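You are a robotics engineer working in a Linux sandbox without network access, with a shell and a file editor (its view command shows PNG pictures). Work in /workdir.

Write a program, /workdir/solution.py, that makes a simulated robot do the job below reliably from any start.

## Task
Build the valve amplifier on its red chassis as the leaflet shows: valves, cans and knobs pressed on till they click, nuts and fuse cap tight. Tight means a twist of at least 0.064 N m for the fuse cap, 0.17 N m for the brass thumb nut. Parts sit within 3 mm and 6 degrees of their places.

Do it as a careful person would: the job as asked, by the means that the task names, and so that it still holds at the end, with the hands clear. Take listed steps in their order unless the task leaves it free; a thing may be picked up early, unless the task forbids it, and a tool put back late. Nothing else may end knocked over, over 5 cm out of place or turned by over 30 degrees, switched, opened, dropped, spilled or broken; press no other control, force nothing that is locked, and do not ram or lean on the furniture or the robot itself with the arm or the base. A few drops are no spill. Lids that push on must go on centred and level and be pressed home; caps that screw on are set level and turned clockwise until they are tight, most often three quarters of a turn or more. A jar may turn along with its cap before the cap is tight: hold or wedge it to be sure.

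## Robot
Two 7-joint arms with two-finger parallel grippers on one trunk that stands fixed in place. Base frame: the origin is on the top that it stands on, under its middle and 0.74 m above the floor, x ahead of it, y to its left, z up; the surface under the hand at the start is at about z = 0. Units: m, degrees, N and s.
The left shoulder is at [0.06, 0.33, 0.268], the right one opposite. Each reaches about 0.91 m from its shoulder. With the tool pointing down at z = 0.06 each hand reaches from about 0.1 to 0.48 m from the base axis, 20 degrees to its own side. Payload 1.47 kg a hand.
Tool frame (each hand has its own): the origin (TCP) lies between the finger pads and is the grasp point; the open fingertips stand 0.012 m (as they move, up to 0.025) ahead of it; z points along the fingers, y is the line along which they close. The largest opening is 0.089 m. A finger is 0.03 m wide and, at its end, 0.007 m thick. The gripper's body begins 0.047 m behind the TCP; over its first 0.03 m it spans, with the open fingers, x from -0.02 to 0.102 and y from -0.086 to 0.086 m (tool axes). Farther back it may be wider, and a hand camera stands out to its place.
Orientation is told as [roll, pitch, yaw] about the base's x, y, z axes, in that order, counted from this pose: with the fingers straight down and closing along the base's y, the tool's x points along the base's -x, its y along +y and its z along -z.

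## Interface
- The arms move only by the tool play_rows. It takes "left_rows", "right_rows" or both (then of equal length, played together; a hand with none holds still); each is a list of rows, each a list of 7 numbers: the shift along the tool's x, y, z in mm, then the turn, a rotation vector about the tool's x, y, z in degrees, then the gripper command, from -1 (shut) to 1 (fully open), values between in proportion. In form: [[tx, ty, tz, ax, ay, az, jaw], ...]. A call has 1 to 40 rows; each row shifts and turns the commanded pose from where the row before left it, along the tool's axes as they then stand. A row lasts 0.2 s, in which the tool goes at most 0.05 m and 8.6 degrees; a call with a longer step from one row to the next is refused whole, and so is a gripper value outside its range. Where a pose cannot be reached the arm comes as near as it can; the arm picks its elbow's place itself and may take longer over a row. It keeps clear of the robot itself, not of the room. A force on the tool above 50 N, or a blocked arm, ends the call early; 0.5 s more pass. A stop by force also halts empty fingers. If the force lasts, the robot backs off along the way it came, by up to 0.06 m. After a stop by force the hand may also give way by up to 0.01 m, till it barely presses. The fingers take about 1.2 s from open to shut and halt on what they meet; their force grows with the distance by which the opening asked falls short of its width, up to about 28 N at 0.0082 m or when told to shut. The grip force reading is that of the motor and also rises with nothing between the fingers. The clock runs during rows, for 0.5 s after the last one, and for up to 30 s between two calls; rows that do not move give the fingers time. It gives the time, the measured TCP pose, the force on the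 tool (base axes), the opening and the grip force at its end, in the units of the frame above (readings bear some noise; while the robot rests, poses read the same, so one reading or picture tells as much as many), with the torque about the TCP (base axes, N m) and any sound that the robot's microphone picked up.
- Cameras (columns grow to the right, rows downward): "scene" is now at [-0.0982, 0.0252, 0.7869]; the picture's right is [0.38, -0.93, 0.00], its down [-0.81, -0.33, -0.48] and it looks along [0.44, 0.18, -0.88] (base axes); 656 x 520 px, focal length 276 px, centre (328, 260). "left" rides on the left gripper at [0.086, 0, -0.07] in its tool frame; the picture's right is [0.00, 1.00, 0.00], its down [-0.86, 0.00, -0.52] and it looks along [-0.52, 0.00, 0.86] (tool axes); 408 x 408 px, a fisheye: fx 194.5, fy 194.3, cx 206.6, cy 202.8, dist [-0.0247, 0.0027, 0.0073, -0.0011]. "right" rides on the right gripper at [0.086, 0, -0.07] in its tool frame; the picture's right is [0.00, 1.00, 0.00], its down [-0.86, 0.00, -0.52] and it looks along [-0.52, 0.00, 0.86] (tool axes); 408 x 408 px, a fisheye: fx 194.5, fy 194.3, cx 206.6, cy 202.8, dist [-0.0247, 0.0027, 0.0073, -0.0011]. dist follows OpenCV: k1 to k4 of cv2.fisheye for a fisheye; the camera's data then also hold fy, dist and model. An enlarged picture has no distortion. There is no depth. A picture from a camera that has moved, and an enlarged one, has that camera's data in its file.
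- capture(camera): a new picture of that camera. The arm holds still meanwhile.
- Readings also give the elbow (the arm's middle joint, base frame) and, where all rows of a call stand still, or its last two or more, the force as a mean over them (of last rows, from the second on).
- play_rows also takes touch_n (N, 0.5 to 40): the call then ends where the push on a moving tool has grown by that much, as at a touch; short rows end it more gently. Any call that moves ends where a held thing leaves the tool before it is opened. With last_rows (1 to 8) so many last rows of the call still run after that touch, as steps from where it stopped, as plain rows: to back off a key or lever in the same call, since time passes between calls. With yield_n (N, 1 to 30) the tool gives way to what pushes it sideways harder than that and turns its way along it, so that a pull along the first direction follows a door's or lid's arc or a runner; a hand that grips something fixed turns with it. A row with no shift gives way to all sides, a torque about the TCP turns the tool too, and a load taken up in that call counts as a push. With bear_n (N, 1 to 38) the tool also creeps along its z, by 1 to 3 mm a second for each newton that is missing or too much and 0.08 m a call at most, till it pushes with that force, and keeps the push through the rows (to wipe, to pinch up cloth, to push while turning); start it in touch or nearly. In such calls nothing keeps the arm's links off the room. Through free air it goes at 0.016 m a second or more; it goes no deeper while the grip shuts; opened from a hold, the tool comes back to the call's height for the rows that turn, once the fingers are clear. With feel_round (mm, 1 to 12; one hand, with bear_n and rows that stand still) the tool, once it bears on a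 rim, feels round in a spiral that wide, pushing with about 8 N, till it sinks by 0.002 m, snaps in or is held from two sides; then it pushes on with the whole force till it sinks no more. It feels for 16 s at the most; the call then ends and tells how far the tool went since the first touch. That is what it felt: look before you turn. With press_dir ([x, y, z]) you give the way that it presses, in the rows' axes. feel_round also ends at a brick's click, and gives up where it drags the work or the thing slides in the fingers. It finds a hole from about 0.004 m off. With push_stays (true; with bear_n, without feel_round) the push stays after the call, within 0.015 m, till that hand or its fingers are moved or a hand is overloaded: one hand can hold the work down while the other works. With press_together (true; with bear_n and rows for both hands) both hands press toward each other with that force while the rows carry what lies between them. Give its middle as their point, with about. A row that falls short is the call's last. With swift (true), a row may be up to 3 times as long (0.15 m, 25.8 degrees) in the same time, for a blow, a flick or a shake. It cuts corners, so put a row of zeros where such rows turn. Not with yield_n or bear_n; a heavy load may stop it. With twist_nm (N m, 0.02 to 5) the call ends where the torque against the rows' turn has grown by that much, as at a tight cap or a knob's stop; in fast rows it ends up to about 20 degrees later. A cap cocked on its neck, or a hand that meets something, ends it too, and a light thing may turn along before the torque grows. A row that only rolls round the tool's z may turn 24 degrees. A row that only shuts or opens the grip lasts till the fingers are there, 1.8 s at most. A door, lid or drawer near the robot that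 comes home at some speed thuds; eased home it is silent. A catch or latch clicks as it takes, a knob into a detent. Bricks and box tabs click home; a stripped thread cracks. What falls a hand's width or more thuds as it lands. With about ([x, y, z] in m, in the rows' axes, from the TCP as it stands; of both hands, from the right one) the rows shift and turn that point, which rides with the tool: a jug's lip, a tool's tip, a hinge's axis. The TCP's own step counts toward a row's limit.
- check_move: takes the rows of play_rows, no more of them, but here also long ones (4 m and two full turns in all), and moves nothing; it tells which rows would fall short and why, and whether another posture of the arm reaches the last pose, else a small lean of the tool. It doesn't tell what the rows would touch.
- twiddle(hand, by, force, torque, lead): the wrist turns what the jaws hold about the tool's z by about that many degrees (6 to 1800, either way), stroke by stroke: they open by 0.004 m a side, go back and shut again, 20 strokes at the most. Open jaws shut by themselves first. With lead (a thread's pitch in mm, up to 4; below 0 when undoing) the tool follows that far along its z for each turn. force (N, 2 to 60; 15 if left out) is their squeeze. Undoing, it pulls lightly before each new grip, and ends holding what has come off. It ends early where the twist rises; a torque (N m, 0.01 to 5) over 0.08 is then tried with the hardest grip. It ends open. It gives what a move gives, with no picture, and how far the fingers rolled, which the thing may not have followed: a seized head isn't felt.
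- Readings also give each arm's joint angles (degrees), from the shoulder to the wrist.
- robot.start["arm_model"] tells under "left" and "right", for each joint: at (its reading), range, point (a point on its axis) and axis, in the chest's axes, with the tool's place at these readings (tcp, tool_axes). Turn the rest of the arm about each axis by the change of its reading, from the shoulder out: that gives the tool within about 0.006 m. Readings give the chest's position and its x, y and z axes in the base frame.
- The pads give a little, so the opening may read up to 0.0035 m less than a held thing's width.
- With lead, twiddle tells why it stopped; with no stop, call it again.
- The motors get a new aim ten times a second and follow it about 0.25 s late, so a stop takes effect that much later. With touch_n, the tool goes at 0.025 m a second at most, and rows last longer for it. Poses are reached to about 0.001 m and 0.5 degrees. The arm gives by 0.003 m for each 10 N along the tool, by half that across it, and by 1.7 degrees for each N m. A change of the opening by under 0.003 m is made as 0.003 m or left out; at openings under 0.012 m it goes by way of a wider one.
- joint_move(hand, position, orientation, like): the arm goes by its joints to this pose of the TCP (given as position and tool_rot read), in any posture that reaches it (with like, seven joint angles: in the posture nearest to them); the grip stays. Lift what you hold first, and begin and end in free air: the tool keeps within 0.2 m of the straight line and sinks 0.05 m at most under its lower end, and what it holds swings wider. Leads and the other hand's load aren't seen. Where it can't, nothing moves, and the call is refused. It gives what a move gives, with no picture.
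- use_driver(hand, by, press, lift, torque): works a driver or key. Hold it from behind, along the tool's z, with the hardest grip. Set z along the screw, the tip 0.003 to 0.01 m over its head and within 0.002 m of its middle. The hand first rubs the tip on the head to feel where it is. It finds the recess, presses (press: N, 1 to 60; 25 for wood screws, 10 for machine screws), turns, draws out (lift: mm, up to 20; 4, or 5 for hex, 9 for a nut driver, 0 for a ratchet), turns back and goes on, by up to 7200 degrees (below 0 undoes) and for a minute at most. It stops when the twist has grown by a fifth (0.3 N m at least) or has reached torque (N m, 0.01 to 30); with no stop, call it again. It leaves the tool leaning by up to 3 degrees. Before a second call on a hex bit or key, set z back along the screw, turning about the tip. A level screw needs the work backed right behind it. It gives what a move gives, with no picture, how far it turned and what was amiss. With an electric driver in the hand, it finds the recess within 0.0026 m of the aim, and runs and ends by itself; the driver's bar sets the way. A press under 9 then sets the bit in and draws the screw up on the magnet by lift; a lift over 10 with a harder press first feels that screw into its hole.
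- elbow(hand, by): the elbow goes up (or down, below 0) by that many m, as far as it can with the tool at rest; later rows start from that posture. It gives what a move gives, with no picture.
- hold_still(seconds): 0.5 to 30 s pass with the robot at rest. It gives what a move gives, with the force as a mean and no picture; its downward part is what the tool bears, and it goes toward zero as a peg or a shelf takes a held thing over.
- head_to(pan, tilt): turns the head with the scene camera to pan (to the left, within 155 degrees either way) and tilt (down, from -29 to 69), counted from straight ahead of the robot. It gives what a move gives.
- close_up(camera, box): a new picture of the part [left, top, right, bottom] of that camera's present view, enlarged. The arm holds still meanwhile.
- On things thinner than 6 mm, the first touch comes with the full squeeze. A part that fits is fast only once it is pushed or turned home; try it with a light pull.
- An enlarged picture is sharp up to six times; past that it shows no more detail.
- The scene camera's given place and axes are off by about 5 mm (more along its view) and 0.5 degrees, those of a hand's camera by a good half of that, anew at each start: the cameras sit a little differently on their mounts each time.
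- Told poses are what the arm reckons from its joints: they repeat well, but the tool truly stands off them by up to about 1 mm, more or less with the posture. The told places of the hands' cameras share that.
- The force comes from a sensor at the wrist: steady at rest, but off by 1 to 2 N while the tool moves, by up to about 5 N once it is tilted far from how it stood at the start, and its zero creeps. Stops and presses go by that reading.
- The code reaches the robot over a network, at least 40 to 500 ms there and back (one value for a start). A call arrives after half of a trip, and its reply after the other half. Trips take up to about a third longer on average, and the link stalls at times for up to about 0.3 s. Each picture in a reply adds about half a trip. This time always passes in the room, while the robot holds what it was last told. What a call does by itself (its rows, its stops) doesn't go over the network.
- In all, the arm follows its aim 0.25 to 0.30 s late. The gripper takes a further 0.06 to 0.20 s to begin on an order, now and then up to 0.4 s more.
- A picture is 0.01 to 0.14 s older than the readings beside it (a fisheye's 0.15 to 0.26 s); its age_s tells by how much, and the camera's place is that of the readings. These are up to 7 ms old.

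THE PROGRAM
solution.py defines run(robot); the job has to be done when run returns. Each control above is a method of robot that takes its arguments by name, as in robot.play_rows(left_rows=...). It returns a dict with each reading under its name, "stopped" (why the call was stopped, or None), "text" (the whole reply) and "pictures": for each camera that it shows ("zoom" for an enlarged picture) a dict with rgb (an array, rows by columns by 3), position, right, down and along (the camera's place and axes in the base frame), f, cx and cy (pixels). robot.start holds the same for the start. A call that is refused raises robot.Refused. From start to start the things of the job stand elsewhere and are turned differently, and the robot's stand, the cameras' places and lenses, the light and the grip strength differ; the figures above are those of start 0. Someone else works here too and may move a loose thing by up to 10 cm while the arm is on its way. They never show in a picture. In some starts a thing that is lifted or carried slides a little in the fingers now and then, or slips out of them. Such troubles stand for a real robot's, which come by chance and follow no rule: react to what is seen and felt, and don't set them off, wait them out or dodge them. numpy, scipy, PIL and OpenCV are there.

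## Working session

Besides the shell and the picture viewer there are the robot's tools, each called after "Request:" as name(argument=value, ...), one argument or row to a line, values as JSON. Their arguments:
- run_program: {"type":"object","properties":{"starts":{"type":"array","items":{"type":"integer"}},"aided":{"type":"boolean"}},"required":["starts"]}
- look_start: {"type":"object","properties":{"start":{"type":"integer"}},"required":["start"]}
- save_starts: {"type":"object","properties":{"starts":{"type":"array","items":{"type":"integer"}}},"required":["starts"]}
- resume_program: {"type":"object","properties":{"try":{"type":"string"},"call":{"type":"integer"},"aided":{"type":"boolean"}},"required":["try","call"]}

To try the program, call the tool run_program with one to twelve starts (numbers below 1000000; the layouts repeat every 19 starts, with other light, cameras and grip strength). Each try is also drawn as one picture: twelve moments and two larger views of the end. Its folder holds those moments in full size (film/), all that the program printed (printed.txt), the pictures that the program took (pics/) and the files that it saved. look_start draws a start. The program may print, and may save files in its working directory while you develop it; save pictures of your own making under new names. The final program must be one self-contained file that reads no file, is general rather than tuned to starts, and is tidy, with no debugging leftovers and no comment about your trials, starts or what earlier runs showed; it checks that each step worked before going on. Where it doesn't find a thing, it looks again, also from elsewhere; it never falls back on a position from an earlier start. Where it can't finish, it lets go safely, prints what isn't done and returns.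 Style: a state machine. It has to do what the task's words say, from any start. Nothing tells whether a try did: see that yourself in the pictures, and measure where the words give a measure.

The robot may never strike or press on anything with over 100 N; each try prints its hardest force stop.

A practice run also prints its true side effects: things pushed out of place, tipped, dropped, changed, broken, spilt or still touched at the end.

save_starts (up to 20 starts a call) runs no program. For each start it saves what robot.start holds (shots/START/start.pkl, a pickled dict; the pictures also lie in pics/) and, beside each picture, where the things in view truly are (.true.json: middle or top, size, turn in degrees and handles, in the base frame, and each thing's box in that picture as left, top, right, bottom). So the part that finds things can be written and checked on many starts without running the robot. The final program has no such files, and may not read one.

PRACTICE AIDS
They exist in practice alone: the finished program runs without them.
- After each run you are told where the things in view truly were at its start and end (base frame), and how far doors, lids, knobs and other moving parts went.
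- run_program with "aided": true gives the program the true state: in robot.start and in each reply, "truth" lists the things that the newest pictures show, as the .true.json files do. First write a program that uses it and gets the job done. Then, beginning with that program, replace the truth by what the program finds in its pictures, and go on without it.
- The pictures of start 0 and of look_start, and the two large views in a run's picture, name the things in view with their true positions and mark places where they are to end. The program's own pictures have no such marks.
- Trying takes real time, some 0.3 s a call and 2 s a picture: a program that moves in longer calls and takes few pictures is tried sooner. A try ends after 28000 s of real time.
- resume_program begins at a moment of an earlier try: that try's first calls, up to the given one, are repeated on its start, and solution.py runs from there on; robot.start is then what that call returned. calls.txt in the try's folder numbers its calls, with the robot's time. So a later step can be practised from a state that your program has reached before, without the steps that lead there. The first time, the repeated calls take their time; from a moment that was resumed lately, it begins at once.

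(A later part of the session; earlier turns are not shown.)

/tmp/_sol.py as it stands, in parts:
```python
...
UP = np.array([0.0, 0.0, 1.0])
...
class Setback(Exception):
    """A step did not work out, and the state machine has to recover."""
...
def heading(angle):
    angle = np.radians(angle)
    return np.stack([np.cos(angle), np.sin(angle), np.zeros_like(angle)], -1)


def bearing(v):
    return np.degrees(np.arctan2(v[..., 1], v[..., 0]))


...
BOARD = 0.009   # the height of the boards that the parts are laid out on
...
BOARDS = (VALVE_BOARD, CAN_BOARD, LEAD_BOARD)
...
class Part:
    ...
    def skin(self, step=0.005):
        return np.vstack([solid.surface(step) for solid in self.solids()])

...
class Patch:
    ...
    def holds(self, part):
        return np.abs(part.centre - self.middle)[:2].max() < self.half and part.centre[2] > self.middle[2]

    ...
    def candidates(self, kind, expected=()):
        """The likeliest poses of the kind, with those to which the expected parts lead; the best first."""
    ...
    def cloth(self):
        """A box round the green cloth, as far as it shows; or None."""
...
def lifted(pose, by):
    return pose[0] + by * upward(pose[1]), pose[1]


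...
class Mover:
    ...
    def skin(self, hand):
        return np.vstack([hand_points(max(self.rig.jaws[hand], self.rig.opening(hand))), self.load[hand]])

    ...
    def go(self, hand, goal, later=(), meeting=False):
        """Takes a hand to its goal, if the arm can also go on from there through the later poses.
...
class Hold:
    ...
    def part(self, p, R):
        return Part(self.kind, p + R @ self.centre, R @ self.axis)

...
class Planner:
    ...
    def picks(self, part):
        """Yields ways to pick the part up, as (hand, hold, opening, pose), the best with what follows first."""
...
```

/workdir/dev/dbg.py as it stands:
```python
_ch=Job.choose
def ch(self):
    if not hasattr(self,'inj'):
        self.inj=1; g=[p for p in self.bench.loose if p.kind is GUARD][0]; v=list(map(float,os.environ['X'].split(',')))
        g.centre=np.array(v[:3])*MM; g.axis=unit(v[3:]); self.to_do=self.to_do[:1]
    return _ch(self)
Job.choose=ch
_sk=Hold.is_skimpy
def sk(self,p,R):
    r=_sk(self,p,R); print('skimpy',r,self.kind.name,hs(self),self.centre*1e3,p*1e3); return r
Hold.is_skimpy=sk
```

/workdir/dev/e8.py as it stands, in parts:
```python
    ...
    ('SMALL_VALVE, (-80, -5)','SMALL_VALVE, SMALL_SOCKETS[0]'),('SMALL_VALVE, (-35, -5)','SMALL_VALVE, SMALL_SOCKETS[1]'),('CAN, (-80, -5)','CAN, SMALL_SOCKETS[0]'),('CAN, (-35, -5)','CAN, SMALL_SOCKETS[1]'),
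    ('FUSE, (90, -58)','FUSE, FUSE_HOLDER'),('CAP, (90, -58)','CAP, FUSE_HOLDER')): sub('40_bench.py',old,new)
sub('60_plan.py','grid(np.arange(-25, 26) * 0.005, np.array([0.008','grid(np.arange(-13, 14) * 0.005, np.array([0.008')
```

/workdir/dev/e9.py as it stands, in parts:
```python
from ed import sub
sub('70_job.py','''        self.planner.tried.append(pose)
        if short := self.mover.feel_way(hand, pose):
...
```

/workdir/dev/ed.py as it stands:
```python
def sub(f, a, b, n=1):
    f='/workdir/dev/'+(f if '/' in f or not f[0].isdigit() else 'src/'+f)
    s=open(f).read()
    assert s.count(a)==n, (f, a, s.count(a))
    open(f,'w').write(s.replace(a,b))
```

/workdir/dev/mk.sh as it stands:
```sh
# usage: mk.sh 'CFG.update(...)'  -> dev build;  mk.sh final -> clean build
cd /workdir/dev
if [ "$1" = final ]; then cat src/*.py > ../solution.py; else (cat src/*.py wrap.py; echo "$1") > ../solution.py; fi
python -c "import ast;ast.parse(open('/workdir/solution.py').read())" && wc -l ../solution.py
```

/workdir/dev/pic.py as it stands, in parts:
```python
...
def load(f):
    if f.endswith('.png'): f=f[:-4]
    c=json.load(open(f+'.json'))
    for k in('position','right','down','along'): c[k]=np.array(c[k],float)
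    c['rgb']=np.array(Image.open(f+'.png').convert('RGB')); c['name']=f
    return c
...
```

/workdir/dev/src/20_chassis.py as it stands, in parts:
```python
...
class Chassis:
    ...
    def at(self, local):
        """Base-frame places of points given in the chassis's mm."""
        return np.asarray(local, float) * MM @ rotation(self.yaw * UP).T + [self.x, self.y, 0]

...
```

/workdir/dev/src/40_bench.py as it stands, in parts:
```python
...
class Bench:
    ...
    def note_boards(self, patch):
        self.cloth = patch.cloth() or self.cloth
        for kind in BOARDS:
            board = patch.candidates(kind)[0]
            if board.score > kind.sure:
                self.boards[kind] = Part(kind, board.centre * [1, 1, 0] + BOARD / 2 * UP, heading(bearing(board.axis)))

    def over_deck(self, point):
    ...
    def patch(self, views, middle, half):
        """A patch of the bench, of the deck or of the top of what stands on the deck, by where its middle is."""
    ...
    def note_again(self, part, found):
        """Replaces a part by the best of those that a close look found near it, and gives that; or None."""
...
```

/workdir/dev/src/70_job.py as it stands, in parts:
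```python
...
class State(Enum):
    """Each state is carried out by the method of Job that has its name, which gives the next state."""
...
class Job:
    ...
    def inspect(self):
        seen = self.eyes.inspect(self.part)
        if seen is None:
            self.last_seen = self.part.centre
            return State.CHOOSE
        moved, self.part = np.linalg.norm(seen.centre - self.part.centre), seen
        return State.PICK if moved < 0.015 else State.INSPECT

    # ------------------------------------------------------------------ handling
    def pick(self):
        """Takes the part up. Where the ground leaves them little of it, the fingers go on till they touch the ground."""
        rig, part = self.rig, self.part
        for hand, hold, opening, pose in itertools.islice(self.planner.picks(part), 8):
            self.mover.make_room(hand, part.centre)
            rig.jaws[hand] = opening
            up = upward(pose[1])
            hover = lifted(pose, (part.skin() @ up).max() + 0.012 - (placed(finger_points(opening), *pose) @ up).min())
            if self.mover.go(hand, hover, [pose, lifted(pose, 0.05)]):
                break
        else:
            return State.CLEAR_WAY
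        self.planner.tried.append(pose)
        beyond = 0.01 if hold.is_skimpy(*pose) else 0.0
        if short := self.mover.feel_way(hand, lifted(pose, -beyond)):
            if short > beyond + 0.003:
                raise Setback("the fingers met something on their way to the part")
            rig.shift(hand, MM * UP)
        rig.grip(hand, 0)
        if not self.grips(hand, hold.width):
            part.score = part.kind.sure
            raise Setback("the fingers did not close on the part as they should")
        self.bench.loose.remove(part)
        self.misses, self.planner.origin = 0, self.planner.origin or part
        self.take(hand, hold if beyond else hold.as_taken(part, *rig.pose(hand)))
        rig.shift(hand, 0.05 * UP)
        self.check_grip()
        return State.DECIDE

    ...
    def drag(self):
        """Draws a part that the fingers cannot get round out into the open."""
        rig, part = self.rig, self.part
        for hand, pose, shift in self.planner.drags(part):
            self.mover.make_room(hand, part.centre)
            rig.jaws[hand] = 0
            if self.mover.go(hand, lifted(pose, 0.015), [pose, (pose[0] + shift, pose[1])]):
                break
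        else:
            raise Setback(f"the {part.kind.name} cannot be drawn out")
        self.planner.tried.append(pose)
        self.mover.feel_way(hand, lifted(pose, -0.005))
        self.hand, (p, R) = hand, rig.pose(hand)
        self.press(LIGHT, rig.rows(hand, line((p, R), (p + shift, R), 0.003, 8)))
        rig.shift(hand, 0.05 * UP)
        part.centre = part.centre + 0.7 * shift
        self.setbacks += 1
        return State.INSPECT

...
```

View /workdir/pics/m.png

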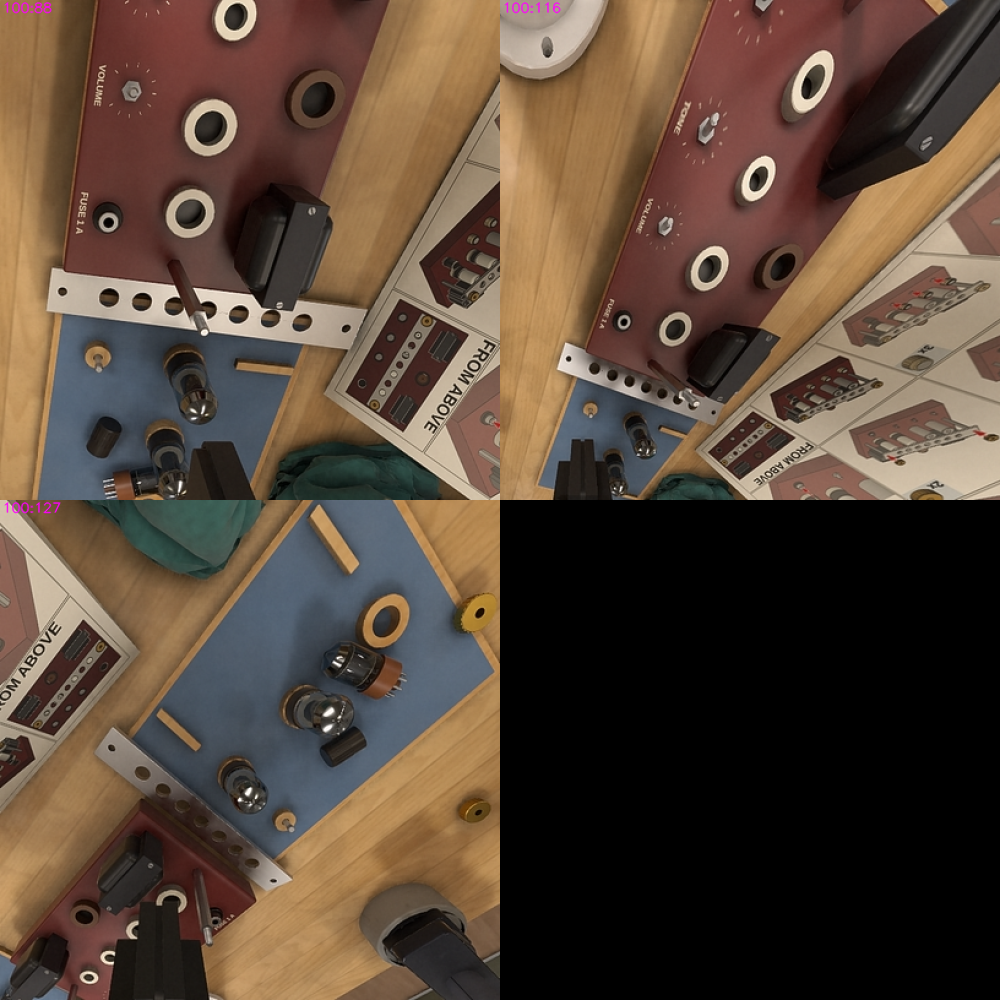

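```bash
cd /workdir/dev; cp -r src src_041; python - <<'E'
from ed import sub
sub('40_bench.py','''        self.cloth = patch.cloth() or self.cloth
        for kind in BOARDS:
            board = patch.candidates(kind)[0]
            if board.score > kind.sure:
                self.boards[kind] = Part(kind, board.centre * [1, 1, 0] + BOARD / 2 * UP, heading(bearing(board.axis)))
''','''        """Notes the boards that a patch shows, but none where the chassis or another board stands,
        and none that is known to lie elsewhere and showed better there."""
        self.cloth = patch.cloth() or self.cloth
        for kind in BOARDS:
            board, known = patch.candidates(kind)[0], self.boards.get(kind)
            others = [self.chassis.at([0, 0, 0]), *(other.centre for other in self.boards.values() if other is not known)]
            if (board.score > (kind.sure if known is None or patch.holds(known) else known.score)
                    and np.linalg.norm(others - board.centre, axis=1).min() > 0.17):
                self.boards[kind] = replace(board, centre=board.centre * [1, 1, 0] + BOARD / 2 * UP, axis=heading(bearing(board.axis)))
''')
sub('70_job.py','''        seen = self.eyes.inspect(self.part)
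        if seen is None:
            self.last_seen = self.part.centre
            return State.CHOOSE
        moved, self.part = np.linalg.norm(seen.centre - self.part.centre), seen
        return State.PICK if moved < 0.015 else State.INSPECT
''','''        """Looks closely at the part, and again if it was not where it was thought to be."""
        for _ in range(3):
            seen = self.eyes.inspect(self.part)
            if seen is None:
                self.last_seen = self.part.centre
                return State.CHOOSE
            moved, self.part = np.linalg.norm(seen.centre - self.part.centre), seen
            if moved < 0.015:
                return State.PICK
        self.bench.note_again(self.part, [])
        raise Setback(f"what was taken for the {self.part.kind.name} seems to be elsewhere at each look")
''')
sub('70_job.py','''        rig, part = self.rig, self.part
        for hand, hold, opening, pose in itertools.islice(self.planner.picks(part), 8):''','''        rig, part, felt = self.rig, self.part, 0.06 if self.planner.leeway else 0.012
        for hand, hold, opening, pose in itertools.islice(self.planner.picks(part), 8):''')
sub('70_job.py','''(part.skin() @ up).max() + 0.012 - (placed''','''(part.skin() @ up).max() + felt - (placed''')
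sub('70_job.py','''            if self.mover.go(hand, lifted(pose, 0.015), [pose, (pose[0] + shift, pose[1])]):''','''            if self.mover.go(hand, lifted(pose, 0.05), [pose, (pose[0] + shift, pose[1])]):''')
E
grep -n "def at" -A4 src/20_chassis.py; python - <<'E'
import glob,json,collections
import numpy as np
d=collections.defaultdict(list)
for s in range(19):
    f=glob.glob(f'/workdir/shots/{s}/pics/*scene.true.json')
    if not f: continue
    T=json.load(open(f[0]))
    T=T if isinstance(T,list) else T.get('things',T)
    for t in T:
        if 'board' in t['name'] or 'chassis' in t['name'] or 'tray' in t['name']: d[t['name']].append((t.get('centre') or t.get('top'))[:2])
for k,v in d.items(): v=np.array(v); print(k,len(v),v.min(0),v.max(0))
E
```

```text
24:    def at(self, local):
25-        """Base-frame places of points given in the chassis's mm."""
26-        return np.asarray(local, float) * MM @ rotation(self.yaw * UP).T + [self.x, self.y, 0]
27-
28-    def solids(self):
amplifier chassis 19 [0.252 0.188] [0.311 0.256]
```

```bash
cd /workdir/dev; bash mk.sh 'CFG.update(bad=20,tmax=3000)'; time python sim.py 108 2>&1 | tail -5
```

```text
2522 ../solution.py
108 first small valve  pick R end lean10 | put_down | pick R phi-90[-32,-2] lean0 | pass_over phi0[7,44] | fit lean0 | t=212 cpu=17
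108 left knob  pick L phi-15[-6,37] lean15 | fit lean15 | t=984 cpu=68
The amplifier is built.
108 t=1020 calls=455 cpu=74 
real	1m14.670s
user	1m45.933s
sys	0m7.146s
```

Request:
run_program(
  starts=[380,381,383,385,386,388,389,391,393,394,396,398],
  aided=true,
)

```text
start 380: the program ran to its end; ended at 1676 s after 1100 calls; force stops 1, the hardest at 50 N; side effects: none; picture: runs/042_start380/film.png
truly, at the start (base frame, m): amplifier chassis middle [0.291, 0.206, 0.077], turned -159.0 degrees; fuse middle [0.23, 0.01, 0.025], turned -90.0 degrees; valve guard middle [0.375, -0.07, 0.02], turned -90.0 degrees; small valve middle [0.444, 0.349, 0.011], turned 147.0 degrees; screening can middle [0.346, 0.51, 0.023], turned 131.0 degrees; power valve middle [0.305, 0.01, 0.053], turned -90.0 degrees; small valve middle [0.336, 0.412, 0.019], turned -166.0 degrees; screening can middle [0.181, 0.501, 0.021], turned 79.0 degrees; power valve middle [0.305, -0.07, 0.053], turned -90.0 degrees; rectifier valve middle [0.307, -0.185, 0.024], turned -13.0 degrees; cream knob middle [0.262, 0.649, 0.01], turned -92.0 degrees; cream knob middle [0.213, 0.371, 0.011], turned 170.0 degrees; cream knob middle [0.415, 0.51, 0.019], turned 90.0 degrees; fuse cap middle [0.255, -0.06, 0.021], turned 71.0 degrees; brass thumb nut middle [0.181, -0.152, 0.009], turned -4.0 degrees; brass thumb nut middle [0.198, -0.094, 0.016], turned 179.0 degrees
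truly, at the end (base frame, m): amplifier chassis middle [0.291, 0.206, 0.077], turned -159.0 degrees; fuse middle [0.186, 0.229, 0.061], turned -170.0 degrees; valve guard middle [0.289, 0.211, 0.138], turned -159.0 degrees; small valve middle [0.366, 0.24, 0.075], turned -156.0 degrees; screening can middle [0.366, 0.24, 0.077], turned 51.0 degrees; power valve middle [0.267, 0.202, 0.088], turned -160.0 degrees; small valve middle [0.323, 0.223, 0.075], turned -155.0 degrees; screening can middle [0.323, 0.223, 0.077], turned 133.0 degrees; power valve middle [0.216, 0.183, 0.088], turned 156.0 degrees; rectifier valve middle [0.311, 0.155, 0.082], turned -97.0 degrees; cream knob middle [0.313, 0.275, 0.058], turned -52.0 degrees; cream knob middle [0.364, 0.295, 0.058], turned 22.0 degrees; cream knob middle [0.261, 0.256, 0.058], turned -149.0 degrees; fuse cap middle [0.186, 0.229, 0.066], turned 169.0 degrees; brass thumb nut middle [0.4, 0.253, 0.148], turned -115.0 degrees; brass thumb nut middle [0.178, 0.168, 0.148], turned 128.0 degrees
second small valve: the fingers met something on their way to the part
second small valve: the fingers met something on their way to the part
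second small valve: the fingers met something on their way to the part
second small valve t=388 Xpick@205 Xpick@215 Xpick@225
first nut t=703 tight0.25@2180
second nut t=909 tight0.32@2200
fuse cap t=1370 tight0.15@1071
middle knob: the fingers met something on their way to the part
middle knob t=1497 Xpick@931
left knob: the fingers met something on their way to the part
left knob: the part has slid in the fingers
left knob t=1637 Xpick@1001 put_down Xpass_over@1037
The amplifier is built.
end t=1676 calls=1100 real=3211 cpu=135

start 381: the program ran to its end; ended at 2098 s after 1037 calls; force stops 0; side effects: none; picture: runs/042_start381/film.png
truly, at the start (base frame, m): amplifier chassis middle [0.285, 0.213, 0.077], turned -90.0 degrees; fuse middle [0.23, -0.003, 0.025], turned -89.0 degrees; valve guard middle [0.376, -0.081, 0.02], turned -89.0 degrees; small valve middle [0.261, 0.489, 0.019], turned -59.0 degrees; screening can middle [0.301, 0.608, 0.021], turned -31.0 degrees; power valve middle [0.305, -0.002, 0.053], turned -89.0 degrees; small valve middle [0.202, 0.594, 0.019], turned -161.0 degrees; screening can middle [0.271, 0.399, 0.023], turned -6.0 degrees; power valve middle [0.316, -0.053, 0.024], turned -103.0 degrees; rectifier valve middle [0.249, -0.186, 0.024], turned -58.0 degrees; cream knob middle [0.319, 0.545, 0.019], turned -112.0 degrees; cream knob middle [0.381, 0.403, 0.019], turned -112.0 degrees; cream knob middle [0.399, 0.542, 0.019], turned -44.0 degrees; fuse cap middle [0.231, -0.058, 0.025], turned -89.0 degrees; brass thumb nut middle [0.206, -0.113, 0.016], turned 166.0 degrees; brass thumb nut middle [0.196, -0.172, 0.016], turned -21.0 degrees
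truly, at the end (base frame, m): amplifier chassis middle [0.284, 0.213, 0.077], turned -90.0 degrees; fuse middle [0.226, 0.123, 0.061], turned -80.0 degrees; valve guard middle [0.279, 0.214, 0.138], turned 90.0 degrees; small valve middle [0.279, 0.295, 0.075], turned 11.0 degrees; screening can middle [0.279, 0.249, 0.077], turned 119.0 degrees; power valve middle [0.279, 0.189, 0.088], turned -69.0 degrees; small valve middle [0.279, 0.249, 0.075], turned -38.0 degrees; screening can middle [0.279, 0.295, 0.077], turned 90.0 degrees; power valve middle [0.279, 0.135, 0.088], turned -39.0 degrees; rectifier valve middle [0.341, 0.213, 0.082], turned 140.0 degrees; cream knob middle [0.227, 0.258, 0.058], turned -72.0 degrees; cream knob middle [0.227, 0.313, 0.058], turned 52.0 degrees; cream knob middle [0.227, 0.203, 0.058], turned -135.0 degrees; fuse cap middle [0.225, 0.123, 0.066], turned -22.0 degrees; brass thumb nut middle [0.28, 0.094, 0.148], turned 32.0 degrees; brass thumb nut middle [0.279, 0.332, 0.148], turned -6.0 degrees
first nut t=849 tight0.27@2187
second nut t=1046 tight0.30@2182
fuse cap: the part did not go home
fuse cap: the part did not go home
fuse cap: the part did not go home
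fuse cap: the part did not go home
fuse cap: the part did not go home
fuse cap: the part did not go home
fuse cap t=1888 Xfit@587 Xfit@620 Xfit@653 put_down Xfit@704 Xfit@737 Xfit@772 put_down tight0.17@1081
left knob t=2026 put_down
The amplifier is built.
end t=2098 calls=1037 real=3930 cpu=123

start 383: the program ran to its end; ended at 1609 s after 947 calls; force stops 0; side effects: none; picture: runs/042_start383/film.png
truly, at the start (base frame, m): amplifier chassis middle [0.275, 0.225, 0.077], turned -90.0 degrees; fuse middle [0.23, 0.01, 0.025], turned -90.0 degrees; valve guard middle [0.375, -0.07, 0.02], turned -90.0 degrees; small valve middle [0.328, 0.406, 0.02], turned -43.0 degrees; screening can middle [0.419, 0.437, 0.023], turned -12.0 degrees; power valve middle [0.305, 0.01, 0.053], turned -90.0 degrees; small valve middle [0.352, 0.529, 0.02], turned 172.0 degrees; screening can middle [0.385, 0.357, 0.014], turned 38.0 degrees; power valve middle [0.26, -0.216, 0.021], turned -109.0 degrees; rectifier valve middle [0.314, -0.212, 0.02], turned -111.0 degrees; cream knob middle [0.27, 0.5, 0.019], turned -177.0 degrees; cream knob middle [0.272, 0.43, 0.019], turned 144.0 degrees; cream knob middle [0.249, 0.557, 0.019], turned 139.0 degrees; fuse cap middle [0.21, -0.185, 0.021], turned -84.0 degrees; brass thumb nut middle [0.273, -0.117, 0.016], turned 144.0 degrees; brass thumb nut middle [0.181, -0.118, 0.009], turned -114.0 degrees
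truly, at the end (base frame, m): amplifier chassis middle [0.275, 0.225, 0.077], turned -90.0 degrees; fuse middle [0.216, 0.135, 0.061], turned -85.0 degrees; valve guard middle [0.271, 0.225, 0.138], turned 90.0 degrees; small valve middle [0.27, 0.261, 0.075], turned 3.0 degrees; screening can middle [0.27, 0.307, 0.077], turned -70.0 degrees; power valve middle [0.27, 0.147, 0.088], turned -140.0 degrees; small valve middle [0.27, 0.307, 0.075], turned 31.0 degrees; screening can middle [0.27, 0.261, 0.077], turned 146.0 degrees; power valve middle [0.27, 0.201, 0.088], turned -176.0 degrees; rectifier valve middle [0.331, 0.225, 0.082], turned 153.0 degrees; cream knob middle [0.218, 0.215, 0.058], turned -109.0 degrees; cream knob middle [0.218, 0.27, 0.058], turned -116.0 degrees; cream knob middle [0.218, 0.325, 0.058], turned -179.0 degrees; fuse cap middle [0.216, 0.135, 0.066], turned 80.0 degrees; brass thumb nut middle [0.27, 0.106, 0.148], turned -7.0 degrees; brass thumb nut middle [0.27, 0.344, 0.148], turned 87.0 degrees
second small valve t=373 put_down
first nut t=833 tight0.27@2344
second nut t=1098 tight0.27@2300
fuse cap t=1416 tight0.19@1080
left knob t=1541 put_down
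The amplifier is built.
end t=1608 calls=947 real=3068 cpu=116

start 385: the program ran to its end; ended at 1438 s after 891 calls; force stops 0; side effects: none; picture: runs/042_start385/film.png
truly, at the start (base frame, m): amplifier chassis middle [0.275, 0.225, 0.077], turned -90.0 degrees; fuse middle [0.23, 0.01, 0.025], turned -90.0 degrees; valve guard middle [0.375, -0.07, 0.02], turned -90.0 degrees; small valve middle [0.318, 0.461, 0.019], turned -171.0 degrees; screening can middle [0.284, 0.377, 0.014], turned -90.0 degrees; power valve middle [0.305, 0.01, 0.053], turned -90.0 degrees; small valve middle [0.399, 0.409, 0.02], turned -167.0 degrees; screening can middle [0.323, 0.581, 0.023], turned 68.0 degrees; power valve middle [0.305, -0.07, 0.053], turned -90.0 degrees; rectifier valve middle [0.293, -0.122, 0.024], turned 21.0 degrees; cream knob middle [0.221, 0.503, 0.019], turned -80.0 degrees; cream knob middle [0.179, 0.6, 0.014], turned -36.0 degrees; cream knob middle [0.234, 0.396, 0.019], turned 85.0 degrees; fuse cap middle [0.253, -0.073, 0.021], turned -85.0 degrees; brass thumb nut middle [0.255, -0.199, 0.016], turned -16.0 degrees; brass thumb nut middle [0.079, -0.127, 0.007], turned 168.0 degrees
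truly, at the end (base frame, m): amplifier chassis middle [0.275, 0.225, 0.077], turned -90.0 degrees; valve guard middle [0.269, 0.225, 0.138], turned -90.0 degrees; small valve middle [0.27, 0.307, 0.075], turned 10.0 degrees; screening can middle [0.27, 0.261, 0.077], turned 16.0 degrees; power valve middle [0.27, 0.201, 0.088], turned -70.0 degrees; small valve middle [0.27, 0.261, 0.075], turned -54.0 degrees; screening can middle [0.27, 0.307, 0.077], turned -70.0 degrees; power valve middle [0.27, 0.147, 0.088], turned -140.0 degrees; rectifier valve middle [0.331, 0.225, 0.082], turned 140.0 degrees; cream knob middle [0.218, 0.325, 0.058], turned -135.0 degrees; cream knob middle [0.218, 0.215, 0.058], turned -159.0 degrees; cream knob middle [0.218, 0.27, 0.058], turned -176.0 degrees; fuse cap middle [0.216, 0.135, 0.066], turned 120.0 degrees; brass thumb nut middle [0.27, 0.344, 0.148], turned -6.0 degrees; brass thumb nut middle [0.27, 0.106, 0.148], turned 180.0 degrees; blue patch lead middle [0.468, 0.593, 0.011]
second can t=533 clear_way put_down put_down
first nut: the part has slipped
first nut t=772 Xpick@393 search tight0.25@2211
second nut t=983 tight0.28@2256
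fuse cap t=1258 tight0.14@1083
The amplifier is built.
end t=1438 calls=891 real=2847 cpu=141

start 386: the program ran to its end; ended at 1903 s after 1380 calls; force stops 0; side effects: none; picture: runs/042_start386/film.png
truly, at the start (base frame, m): amplifier chassis middle [0.252, 0.224, 0.077], turned -100.0 degrees; fuse middle [0.23, 0.01, 0.025], turned -90.0 degrees; valve guard middle [0.375, -0.07, 0.02], turned -90.0 degrees; small valve middle [0.116, 0.547, 0.011], turned -48.0 degrees; screening can middle [0.406, 0.494, 0.023], turned -16.0 degrees; power valve middle [0.305, -0.024, 0.024], turned -7.0 degrees; small valve middle [0.26, 0.587, 0.019], turned -20.0 degrees; screening can middle [0.236, 0.412, 0.023], turned -19.0 degrees; power valve middle [0.305, -0.07, 0.053], turned -90.0 degrees; rectifier valve middle [0.304, -0.187, 0.024], turned -10.0 degrees; cream knob middle [0.262, 0.533, 0.019], turned -2.0 degrees; cream knob middle [0.208, 0.549, 0.019], turned -170.0 degrees; cream knob middle [0.383, 0.645, 0.01], turned -13.0 degrees; fuse cap middle [0.171, -0.113, 0.011], turned -167.0 degrees; brass thumb nut middle [0.267, -0.122, 0.016], turned 104.0 degrees; brass thumb nut middle [0.216, -0.184, 0.016], turned 76.0 degrees
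truly, at the end (base frame, m): amplifier chassis middle [0.252, 0.224, 0.077], turned -100.0 degrees; fuse middle [0.179, 0.145, 0.061], turned -78.0 degrees; valve guard middle [0.248, 0.225, 0.138], turned 80.0 degrees; small valve middle [0.26, 0.305, 0.076], turned -151.0 degrees; screening can middle [0.261, 0.306, 0.077], turned 8.0 degrees; power valve middle [0.243, 0.201, 0.088], turned 139.0 degrees; small valve middle [0.253, 0.261, 0.075], turned 99.0 degrees; screening can middle [0.253, 0.26, 0.077], turned 87.0 degrees; power valve middle [0.234, 0.148, 0.088], turned -150.0 degrees; rectifier valve middle [0.307, 0.215, 0.082], turned 110.0 degrees; cream knob middle [0.212, 0.332, 0.058], turned -70.0 degrees; cream knob middle [0.194, 0.224, 0.058], turned -132.0 degrees; cream knob middle [0.203, 0.278, 0.058], turned -81.0 degrees; fuse cap middle [0.179, 0.145, 0.066], turned -159.0 degrees; brass thumb nut middle [0.227, 0.108, 0.148], turned -39.0 degrees; brass thumb nut middle [0.267, 0.342, 0.148], turned 87.0 degrees
first can: the part did not go home
first can: the part has slipped
first can t=670 Xfit@316 put_down search search search search search search search search search Xpick@449 search search
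second can: no screening can was found
second can: no screening can was found
second can t=951 search search search search search search search search Xsearch@632 search search search search search search search search Xsearch@730 search search search
guard t=1015 put_down
first nut t=1184 tight0.26@2211
second nut t=1371 tight0.26@2186
fuse cap t=1662 tight0.17@1082
The amplifier is built.
end t=1903 calls=1380 real=3777 cpu=211

start 388: the program ran to its end; ended at 1436 s after 830 calls; force stops 0; side effects: none; picture: runs/042_start388/film.png
truly, at the start (base frame, m): amplifier chassis middle [0.311, 0.188, 0.077], turned 174.0 degrees; fuse middle [0.23, 0.01, 0.025], turned -90.0 degrees; valve guard middle [0.375, -0.07, 0.02], turned -90.0 degrees; small valve middle [0.332, 0.318, 0.011], turned -94.0 degrees; screening can middle [0.322, 0.563, 0.023], turned 2.0 degrees; power valve middle [0.322, 0.044, 0.024], turned 28.0 degrees; small valve middle [0.358, 0.34, 0.011], turned 52.0 degrees; screening can middle [0.374, 0.569, 0.023], turned 162.0 degrees; power valve middle [0.307, -0.109, 0.025], turned 68.0 degrees; rectifier valve middle [0.21, -0.268, 0.015], turned -154.0 degrees; cream knob middle [0.249, 0.532, 0.019], turned 150.0 degrees; cream knob middle [0.196, 0.479, 0.019], turned 24.0 degrees; cream knob middle [0.303, 0.612, 0.014], turned -109.0 degrees; fuse cap middle [0.235, -0.098, 0.02], turned -42.0 degrees; brass thumb nut middle [0.208, -0.16, 0.016], turned -130.0 degrees; brass thumb nut middle [0.178, -0.061, 0.01], turned 30.0 degrees
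truly, at the end (base frame, m): amplifier chassis middle [0.31, 0.188, 0.077], turned 174.0 degrees; fuse middle [0.227, 0.257, 0.061], turned -180.0 degrees; valve guard middle [0.31, 0.194, 0.138], turned 174.0 degrees; small valve middle [0.392, 0.184, 0.075], turned 143.0 degrees; screening can middle [0.347, 0.189, 0.077], turned 160.0 degrees; power valve middle [0.233, 0.201, 0.088], turned -72.0 degrees; small valve middle [0.347, 0.189, 0.075], turned 164.0 degrees; screening can middle [0.393, 0.184, 0.077], turned 129.0 degrees; power valve middle [0.287, 0.196, 0.088], turned -71.0 degrees; rectifier valve middle [0.305, 0.132, 0.082], turned -165.0 degrees; cream knob middle [0.361, 0.24, 0.058], turned 51.0 degrees; cream knob middle [0.416, 0.234, 0.058], turned 25.0 degrees; cream knob middle [0.307, 0.246, 0.058], turned -125.0 degrees; fuse cap middle [0.227, 0.256, 0.066], turned 148.0 degrees; brass thumb nut middle [0.429, 0.18, 0.148], turned 144.0 degrees; brass thumb nut middle [0.193, 0.206, 0.148], turned -63.0 degrees
second power valve t=251 !out of reach@167
first nut t=743 tight0.31@2211
second nut t=941 tight0.32@2196
fuse cap t=1292 tight0.16@1065
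The amplifier is built.
end t=1436 calls=830 real=2551 cpu=108

start 389: the program ran to its end; ended at 1512 s after 905 calls; force stops 0; side effects: none; picture: runs/042_start389/film.png
truly, at the start (base frame, m): amplifier chassis middle [0.275, 0.225, 0.077], turned -90.0 degrees; valve guard middle [0.375, -0.07, 0.02], turned -90.0 degrees; small valve middle [0.299, 0.568, 0.02], turned 13.0 degrees; screening can middle [0.318, 0.453, 0.023], turned 24.0 degrees; power valve middle [0.305, 0.01, 0.053], turned -90.0 degrees; small valve middle [0.212, 0.497, 0.02], turned 141.0 degrees; screening can middle [0.406, 0.601, 0.023], turned 46.0 degrees; power valve middle [0.318, -0.1, 0.024], turned 115.0 degrees; rectifier valve middle [0.28, -0.169, 0.023], turned 43.0 degrees; cream knob middle [0.2, 0.609, 0.014], turned 32.0 degrees; cream knob middle [0.341, 0.399, 0.019], turned -147.0 degrees; cream knob middle [0.255, 0.451, 0.019], turned 135.0 degrees; fuse cap middle [0.217, -0.092, 0.02], turned 4.0 degrees; brass thumb nut middle [0.261, -0.106, 0.016], turned 107.0 degrees; brass thumb nut middle [0.26, -0.058, 0.016], turned -162.0 degrees; amplifier leaflet middle [0.548, 0.167, 0.133], turned -89.0 degrees
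truly, at the end (base frame, m): amplifier chassis middle [0.275, 0.225, 0.077], turned -90.0 degrees; valve guard middle [0.271, 0.226, 0.138], turned -90.0 degrees; small valve middle [0.27, 0.307, 0.075], turned 156.0 degrees; screening can middle [0.27, 0.307, 0.077], turned 110.0 degrees; power valve middle [0.27, 0.201, 0.088], turned -70.0 degrees; small valve middle [0.27, 0.261, 0.075], turned -152.0 degrees; screening can middle [0.27, 0.261, 0.077], turned 130.0 degrees; power valve middle [0.27, 0.147, 0.088], turned 99.0 degrees; rectifier valve middle [0.332, 0.226, 0.083], turned 151.0 degrees; cream knob middle [0.218, 0.215, 0.058], turned -24.0 degrees; cream knob middle [0.218, 0.325, 0.058], turned 142.0 degrees; cream knob middle [0.218, 0.27, 0.058], turned -142.0 degrees; fuse cap middle [0.216, 0.135, 0.066], turned 77.0 degrees; brass thumb nut middle [0.27, 0.106, 0.148], turned 69.0 degrees; brass thumb nut middle [0.27, 0.344, 0.148], turned 83.0 degrees; blue patch lead middle [0.472, 0.598, 0.011]
first nut t=811 tight0.29@2215
second nut t=1008 tight0.31@2183
fuse cap t=1297 tight0.17@1083
left knob: the left hand cannot get to the place
left knob t=1449 Xfit@831 put_down
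The amplifier is built.
end t=1512 calls=905 real=2961 cpu=113

start 391: the program ran to its end; ended at 1508 s after 822 calls; force stops 0; side effects: none; picture: runs/042_start391/film.png
truly, at the start (base frame, m): amplifier chassis middle [0.275, 0.225, 0.077], turned -90.0 degrees; fuse middle [0.23, 0.01, 0.025], turned -90.0 degrees; valve guard middle [0.375, -0.07, 0.02], turned -90.0 degrees; small valve middle [0.287, 0.472, 0.02], turned -138.0 degrees; screening can middle [0.227, 0.551, 0.023], turned 60.0 degrees; power valve middle [0.313, -0.023, 0.024], turned 0.0 degrees; small valve middle [0.343, 0.578, 0.02], turned -180.0 degrees; screening can middle [0.304, 0.537, 0.023], turned 85.0 degrees; power valve middle [0.305, -0.07, 0.053], turned -90.0 degrees; rectifier valve middle [0.305, -0.15, 0.047], turned -90.0 degrees; cream knob middle [0.381, 0.413, 0.019], turned -172.0 degrees; cream knob middle [0.342, 0.435, 0.019], turned 100.0 degrees; cream knob middle [0.393, 0.472, 0.019], turned -45.0 degrees; fuse cap middle [0.235, -0.201, 0.021], turned -94.0 degrees; brass thumb nut middle [0.293, -0.212, 0.01], turned 2.0 degrees; brass thumb nut middle [0.192, -0.155, 0.016], turned 65.0 degrees
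truly, at the end (base frame, m): amplifier chassis middle [0.275, 0.225, 0.077], turned -90.0 degrees; fuse middle [0.216, 0.135, 0.061], turned -90.0 degrees; valve guard middle [0.27, 0.225, 0.138], turned 90.0 degrees; small valve middle [0.27, 0.306, 0.075], turned -119.0 degrees; screening can middle [0.27, 0.261, 0.077], turned -70.0 degrees; power valve middle [0.27, 0.201, 0.088], turned 141.0 degrees; small valve middle [0.27, 0.261, 0.075], turned -75.0 degrees; screening can middle [0.27, 0.307, 0.077], turned -68.0 degrees; power valve middle [0.27, 0.147, 0.088], turned -140.0 degrees; rectifier valve middle [0.331, 0.225, 0.082], turned -90.0 degrees; cream knob middle [0.218, 0.325, 0.058], turned 129.0 degrees; cream knob middle [0.218, 0.215, 0.058], turned 64.0 degrees; cream knob middle [0.218, 0.27, 0.058], turned 15.0 degrees; fuse cap middle [0.216, 0.135, 0.066], turned 105.0 degrees; brass thumb nut middle [0.27, 0.106, 0.148], turned -120.0 degrees; brass thumb nut middle [0.27, 0.344, 0.148], turned 84.0 degrees
first nut t=770 tight0.27@2177
second nut t=998 tight0.26@2194
fuse cap t=1322 tight0.12@1078
middle knob: the fingers did not close on the part as they should
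middle knob t=1388 Xpick@728
right knob t=1502 search
The amplifier is built.
end t=1507 calls=822 real=2608 cpu=111

start 393: the program ran to its end; ended at 751 s after 479 calls; force stops 0; side effects: none; picture: runs/042_start393/film.png
truly, at the start (base frame, m): amplifier chassis middle [0.303, 0.228, 0.077], turned 16.0 degrees; fuse middle [0.23, 0.01, 0.025], turned -90.0 degrees; valve guard middle [0.375, -0.07, 0.02], turned -90.0 degrees; small valve middle [0.223, 0.313, 0.011], turned -80.0 degrees; screening can middle [0.357, 0.609, 0.021], turned -31.0 degrees; power valve middle [0.305, 0.01, 0.053], turned -90.0 degrees; small valve middle [0.345, 0.529, 0.02], turned -65.0 degrees; screening can middle [0.414, 0.43, 0.022], turned 66.0 degrees; power valve middle [0.257, -0.143, 0.024], turned 52.0 degrees; rectifier valve middle [0.251, -0.06, 0.024], turned -119.0 degrees; cream knob middle [0.259, 0.593, 0.019], turned 26.0 degrees; cream knob middle [0.196, 0.491, 0.019], turned -40.0 degrees; cream knob middle [0.244, 0.515, 0.019], turned -173.0 degrees; fuse cap middle [0.172, -0.041, 0.011], turned 170.0 degrees; brass thumb nut middle [0.199, -0.111, 0.016], turned -32.0 degrees; brass thumb nut middle [0.202, -0.183, 0.016], turned -162.0 degrees
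truly, at the end (base frame, m): amplifier chassis middle [0.303, 0.228, 0.077], turned 16.0 degrees; fuse middle [0.23, 0.01, 0.025], turned -90.0 degrees; valve guard middle [0.375, -0.07, 0.02], turned -90.0 degrees; small valve middle [0.223, 0.316, 0.01], turned -83.0 degrees; screening can middle [0.357, 0.609, 0.021], turned -31.0 degrees; power valve middle [0.38, 0.244, 0.088], turned -40.0 degrees; small valve middle [0.226, 0.201, 0.075], turned 83.0 degrees; screening can middle [0.414, 0.43, 0.022], turned 66.0 degrees; power valve middle [0.328, 0.229, 0.088], turned -112.0 degrees; rectifier valve middle [0.289, 0.281, 0.082], turned -121.0 degrees; cream knob middle [0.259, 0.593, 0.019], turned 26.0 degrees; cream knob middle [0.196, 0.491, 0.019], turned -40.0 degrees; cream knob middle [0.244, 0.515, 0.019], turned -173.0 degrees; fuse cap middle [0.172, -0.041, 0.011], turned 170.0 degrees; brass thumb nut middle [0.199, -0.111, 0.016], turned -32.0 degrees; brass thumb nut middle [0.202, -0.183, 0.016], turned -162.0 degrees
first small valve: the fingers met something on their way to the part
first small valve t=329 Xpick@178
second small valve: the fingers met something on their way to the part
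second small valve: the fingers cannot get at the small valve
second small valve: the fingers met something on their way to the part
second small valve: the fingers met something on their way to the part
second small valve: the fingers met something on their way to the part
second small valve: the fingers met something on their way to the part
second small valve: the fingers met something on their way to the part
second small valve: the fingers met something on their way to the part
second small valve: the fingers met something on their way to the part
second small valve: the fingers met something on their way to the part
second small valve: the fingers met something on their way to the part
second small valve: the fingers met something on their way to the part
second small valve: the fingers met something on their way to the part
Not done: second small valve, first can, second can, guard, first nut, second nut, fuse, fuse cap, middle knob, left knob, right knob
end t=751 calls=479 real=1229 cpu=134  Xpick@231 Xclear_way@241 Xpick@251 Xpick@279 clear_way drag Xpick@337 Xpick@361 Xpick@371 Xpick@381 Xpick@405 Xpick@415 Xpick@432 Xpick@466 Xpick@476

start 394: the program ran to its end; ended at 1511 s after 943 calls; force stops 0; side effects: none; picture: runs/042_start394/film.png
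truly, at the start (base frame, m): amplifier chassis middle [0.275, 0.225, 0.077], turned -90.0 degrees; fuse middle [0.23, 0.01, 0.025], turned -90.0 degrees; valve guard middle [0.375, -0.07, 0.02], turned -90.0 degrees; small valve middle [0.208, 0.442, 0.02], turned 170.0 degrees; screening can middle [0.372, 0.391, 0.023], turned -17.0 degrees; power valve middle [0.305, 0.01, 0.053], turned -90.0 degrees; small valve middle [0.303, 0.465, 0.02], turned 107.0 degrees; screening can middle [0.241, 0.6, 0.023], turned 23.0 degrees; power valve middle [0.084, -0.108, 0.016], turned -169.0 degrees; rectifier valve middle [0.294, -0.108, 0.024], turned -121.0 degrees; cream knob middle [0.303, 0.611, 0.014], turned -10.0 degrees; cream knob middle [0.249, 0.511, 0.019], turned -53.0 degrees; cream knob middle [0.199, 0.401, 0.019], turned 89.0 degrees; fuse cap middle [0.222, -0.196, 0.021], turned 82.0 degrees; brass thumb nut middle [0.292, -0.186, 0.016], turned -96.0 degrees; brass thumb nut middle [0.23, -0.155, 0.016], turned -90.0 degrees
truly, at the end (base frame, m): amplifier chassis middle [0.275, 0.225, 0.077], turned -90.0 degrees; valve guard middle [0.269, 0.224, 0.138], turned -90.0 degrees; small valve middle [0.27, 0.261, 0.075], turned -85.0 degrees; screening can middle [0.27, 0.307, 0.077], turned -72.0 degrees; power valve middle [0.27, 0.147, 0.088], turned -140.0 degrees; small valve middle [0.27, 0.307, 0.075], turned 11.0 degrees; screening can middle [0.27, 0.261, 0.077], turned -70.0 degrees; power valve middle [0.27, 0.201, 0.088], turned 163.0 degrees; rectifier valve middle [0.331, 0.225, 0.082], turned 140.0 degrees; cream knob middle [0.218, 0.27, 0.058], turned -72.0 degrees; cream knob middle [0.218, 0.215, 0.058], turned -14.0 degrees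; cream knob middle [0.218, 0.325, 0.058], turned 140.0 degrees; fuse cap middle [0.216, 0.135, 0.066], turned 9.0 degrees; brass thumb nut middle [0.27, 0.106, 0.148], turned -23.0 degrees; brass thumb nut middle [0.27, 0.344, 0.148], turned -138.0 degrees; blue patch lead middle [0.468, 0.593, 0.011]
first nut t=757 tight0.38@2272
second nut: the part has slipped
second nut t=960 Xpick@490 search tight0.28@2192
fuse cap t=1260 tight0.19@1180
left knob: the fingers did not close on the part as they should
left knob t=1451 put_down Xpick@847 put_down
right knob t=1507 search
The amplifier is built.
end t=1511 calls=943 real=3033 cpu=123

start 396: the program ran to its end; ended at 1588 s after 965 calls; force stops 0; side effects: none; picture: runs/042_start396/film.png
truly, at the start (base frame, m): amplifier chassis middle [0.284, 0.204, 0.077], turned 176.0 degrees; fuse middle [0.23, 0.01, 0.025], turned -90.0 degrees; valve guard middle [0.375, -0.07, 0.02], turned -90.0 degrees; small valve middle [0.273, 0.563, 0.02], turned 10.0 degrees; screening can middle [0.251, 0.438, 0.023], turned 2.0 degrees; power valve middle [0.305, 0.01, 0.053], turned -90.0 degrees; small valve middle [0.145, 0.563, 0.011], turned -5.0 degrees; screening can middle [0.381, 0.478, 0.023], turned -84.0 degrees; power valve middle [0.302, 0.058, 0.024], turned 175.0 degrees; rectifier valve middle [0.334, -0.117, 0.024], turned 23.0 degrees; cream knob middle [0.352, 0.401, 0.019], turned 30.0 degrees; cream knob middle [0.141, 0.5, 0.01], turned 151.0 degrees; cream knob middle [0.309, 0.55, 0.019], turned -105.0 degrees; fuse cap middle [0.259, -0.106, 0.021], turned -69.0 degrees; brass thumb nut middle [0.304, -0.215, 0.011], turned -9.0 degrees; brass thumb nut middle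 [0.176, -0.17, 0.011], turned 97.0 degrees
truly, at the end (base frame, m): amplifier chassis middle [0.284, 0.204, 0.077], turned 176.0 degrees; fuse middle [0.199, 0.269, 0.061], turned -180.0 degrees; valve guard middle [0.284, 0.209, 0.138], turned -4.0 degrees; small valve middle [0.32, 0.206, 0.075], turned -6.0 degrees; screening can middle [0.366, 0.203, 0.077], turned 41.0 degrees; power valve middle [0.206, 0.214, 0.088], turned 120.0 degrees; small valve middle [0.366, 0.203, 0.075], turned -159.0 degrees; screening can middle [0.32, 0.206, 0.077], turned 40.0 degrees; power valve middle [0.26, 0.211, 0.088], turned -49.0 degrees; rectifier valve middle [0.28, 0.148, 0.082], turned -106.0 degrees; cream knob middle [0.278, 0.261, 0.058], turned -130.0 degrees; cream knob middle [0.333, 0.258, 0.058], turned 79.0 degrees; cream knob middle [0.387, 0.254, 0.058], turned 112.0 degrees; fuse cap middle [0.198, 0.269, 0.066], turned 137.0 degrees; brass thumb nut middle [0.403, 0.201, 0.148], turned -152.0 degrees; brass thumb nut middle [0.165, 0.217, 0.148], turned 11.0 degrees
first small valve: the fingers did not close on the part as they should
first small valve t=309 Xpick@170
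first nut t=829 tight0.27@2308
second nut: found nowhere to look from
second nut: found nowhere to look from
second nut: found nowhere to look from
second nut t=1069 Xfit@542 Xfit@556 Xfit@570 tight0.32@2189
fuse cap t=1397 tight0.17@1074
The amplifier is built.
end t=1588 calls=965 real=3000 cpu=123

start 398: the program ran to its end; ended at 1608 s after 933 calls; force stops 0; side effects: none; picture: runs/042_start398/film.png
truly, at the start (base frame, m): amplifier chassis middle [0.296, 0.25, 0.077], turned 178.0 degrees; fuse middle [0.23, 0.01, 0.025], turned -90.0 degrees; valve guard middle [0.375, -0.07, 0.02], turned -90.0 degrees; small valve middle [0.366, 0.579, 0.02], turned 9.0 degrees; screening can middle [0.405, 0.401, 0.023], turned 166.0 degrees; power valve middle [0.316, -0.021, 0.024], turned 128.0 degrees; small valve middle [0.399, 0.49, 0.019], turned -147.0 degrees; screening can middle [0.358, 0.423, 0.023], turned 170.0 degrees; power valve middle [0.305, -0.07, 0.053], turned -90.0 degrees; rectifier valve middle [0.334, -0.228, 0.018], turned -15.0 degrees; cream knob middle [0.254, 0.477, 0.019], turned -65.0 degrees; cream knob middle [0.242, 0.428, 0.019], turned -92.0 degrees; cream knob middle [0.196, 0.451, 0.019], turned -7.0 degrees; fuse cap middle [0.263, -0.152, 0.02], turned -178.0 degrees; brass thumb nut middle [0.177, -0.152, 0.011], turned 80.0 degrees; brass thumb nut middle [0.181, -0.077, 0.011], turned -99.0 degrees
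truly, at the end (base frame, m): amplifier chassis middle [0.296, 0.25, 0.077], turned 178.0 degrees; fuse middle [0.209, 0.313, 0.061], turned -166.0 degrees; valve guard middle [0.297, 0.256, 0.138], turned -2.0 degrees; small valve middle [0.378, 0.252, 0.075], turned 107.0 degrees; screening can middle [0.332, 0.254, 0.077], turned 21.0 degrees; power valve middle [0.219, 0.258, 0.088], turned -48.0 degrees; small valve middle [0.332, 0.254, 0.075], turned 138.0 degrees; screening can middle [0.378, 0.252, 0.077], turned 50.0 degrees; power valve middle [0.272, 0.256, 0.088], turned -170.0 degrees; rectifier valve middle [0.294, 0.194, 0.082], turned -173.0 degrees; cream knob middle [0.288, 0.307, 0.058], turned -156.0 degrees; cream knob middle [0.343, 0.305, 0.058], turned -71.0 degrees; cream knob middle [0.398, 0.303, 0.058], turned -1.0 degrees; fuse cap middle [0.208, 0.313, 0.066], turned 162.0 degrees; brass thumb nut middle [0.177, 0.26, 0.148], turned -31.0 degrees; brass thumb nut middle [0.415, 0.25, 0.148], turned 152.0 degrees
first nut t=754 tight0.27@2178
second nut: found nowhere to look from
second nut: found nowhere to look from
second nut t=1077 Xfit@454 Xfit@457 tight0.26@2260
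fuse cap t=1447 tight0.12@1076
The amplifier is built.
end t=1608 calls=933 real=2966 cpu=120
```

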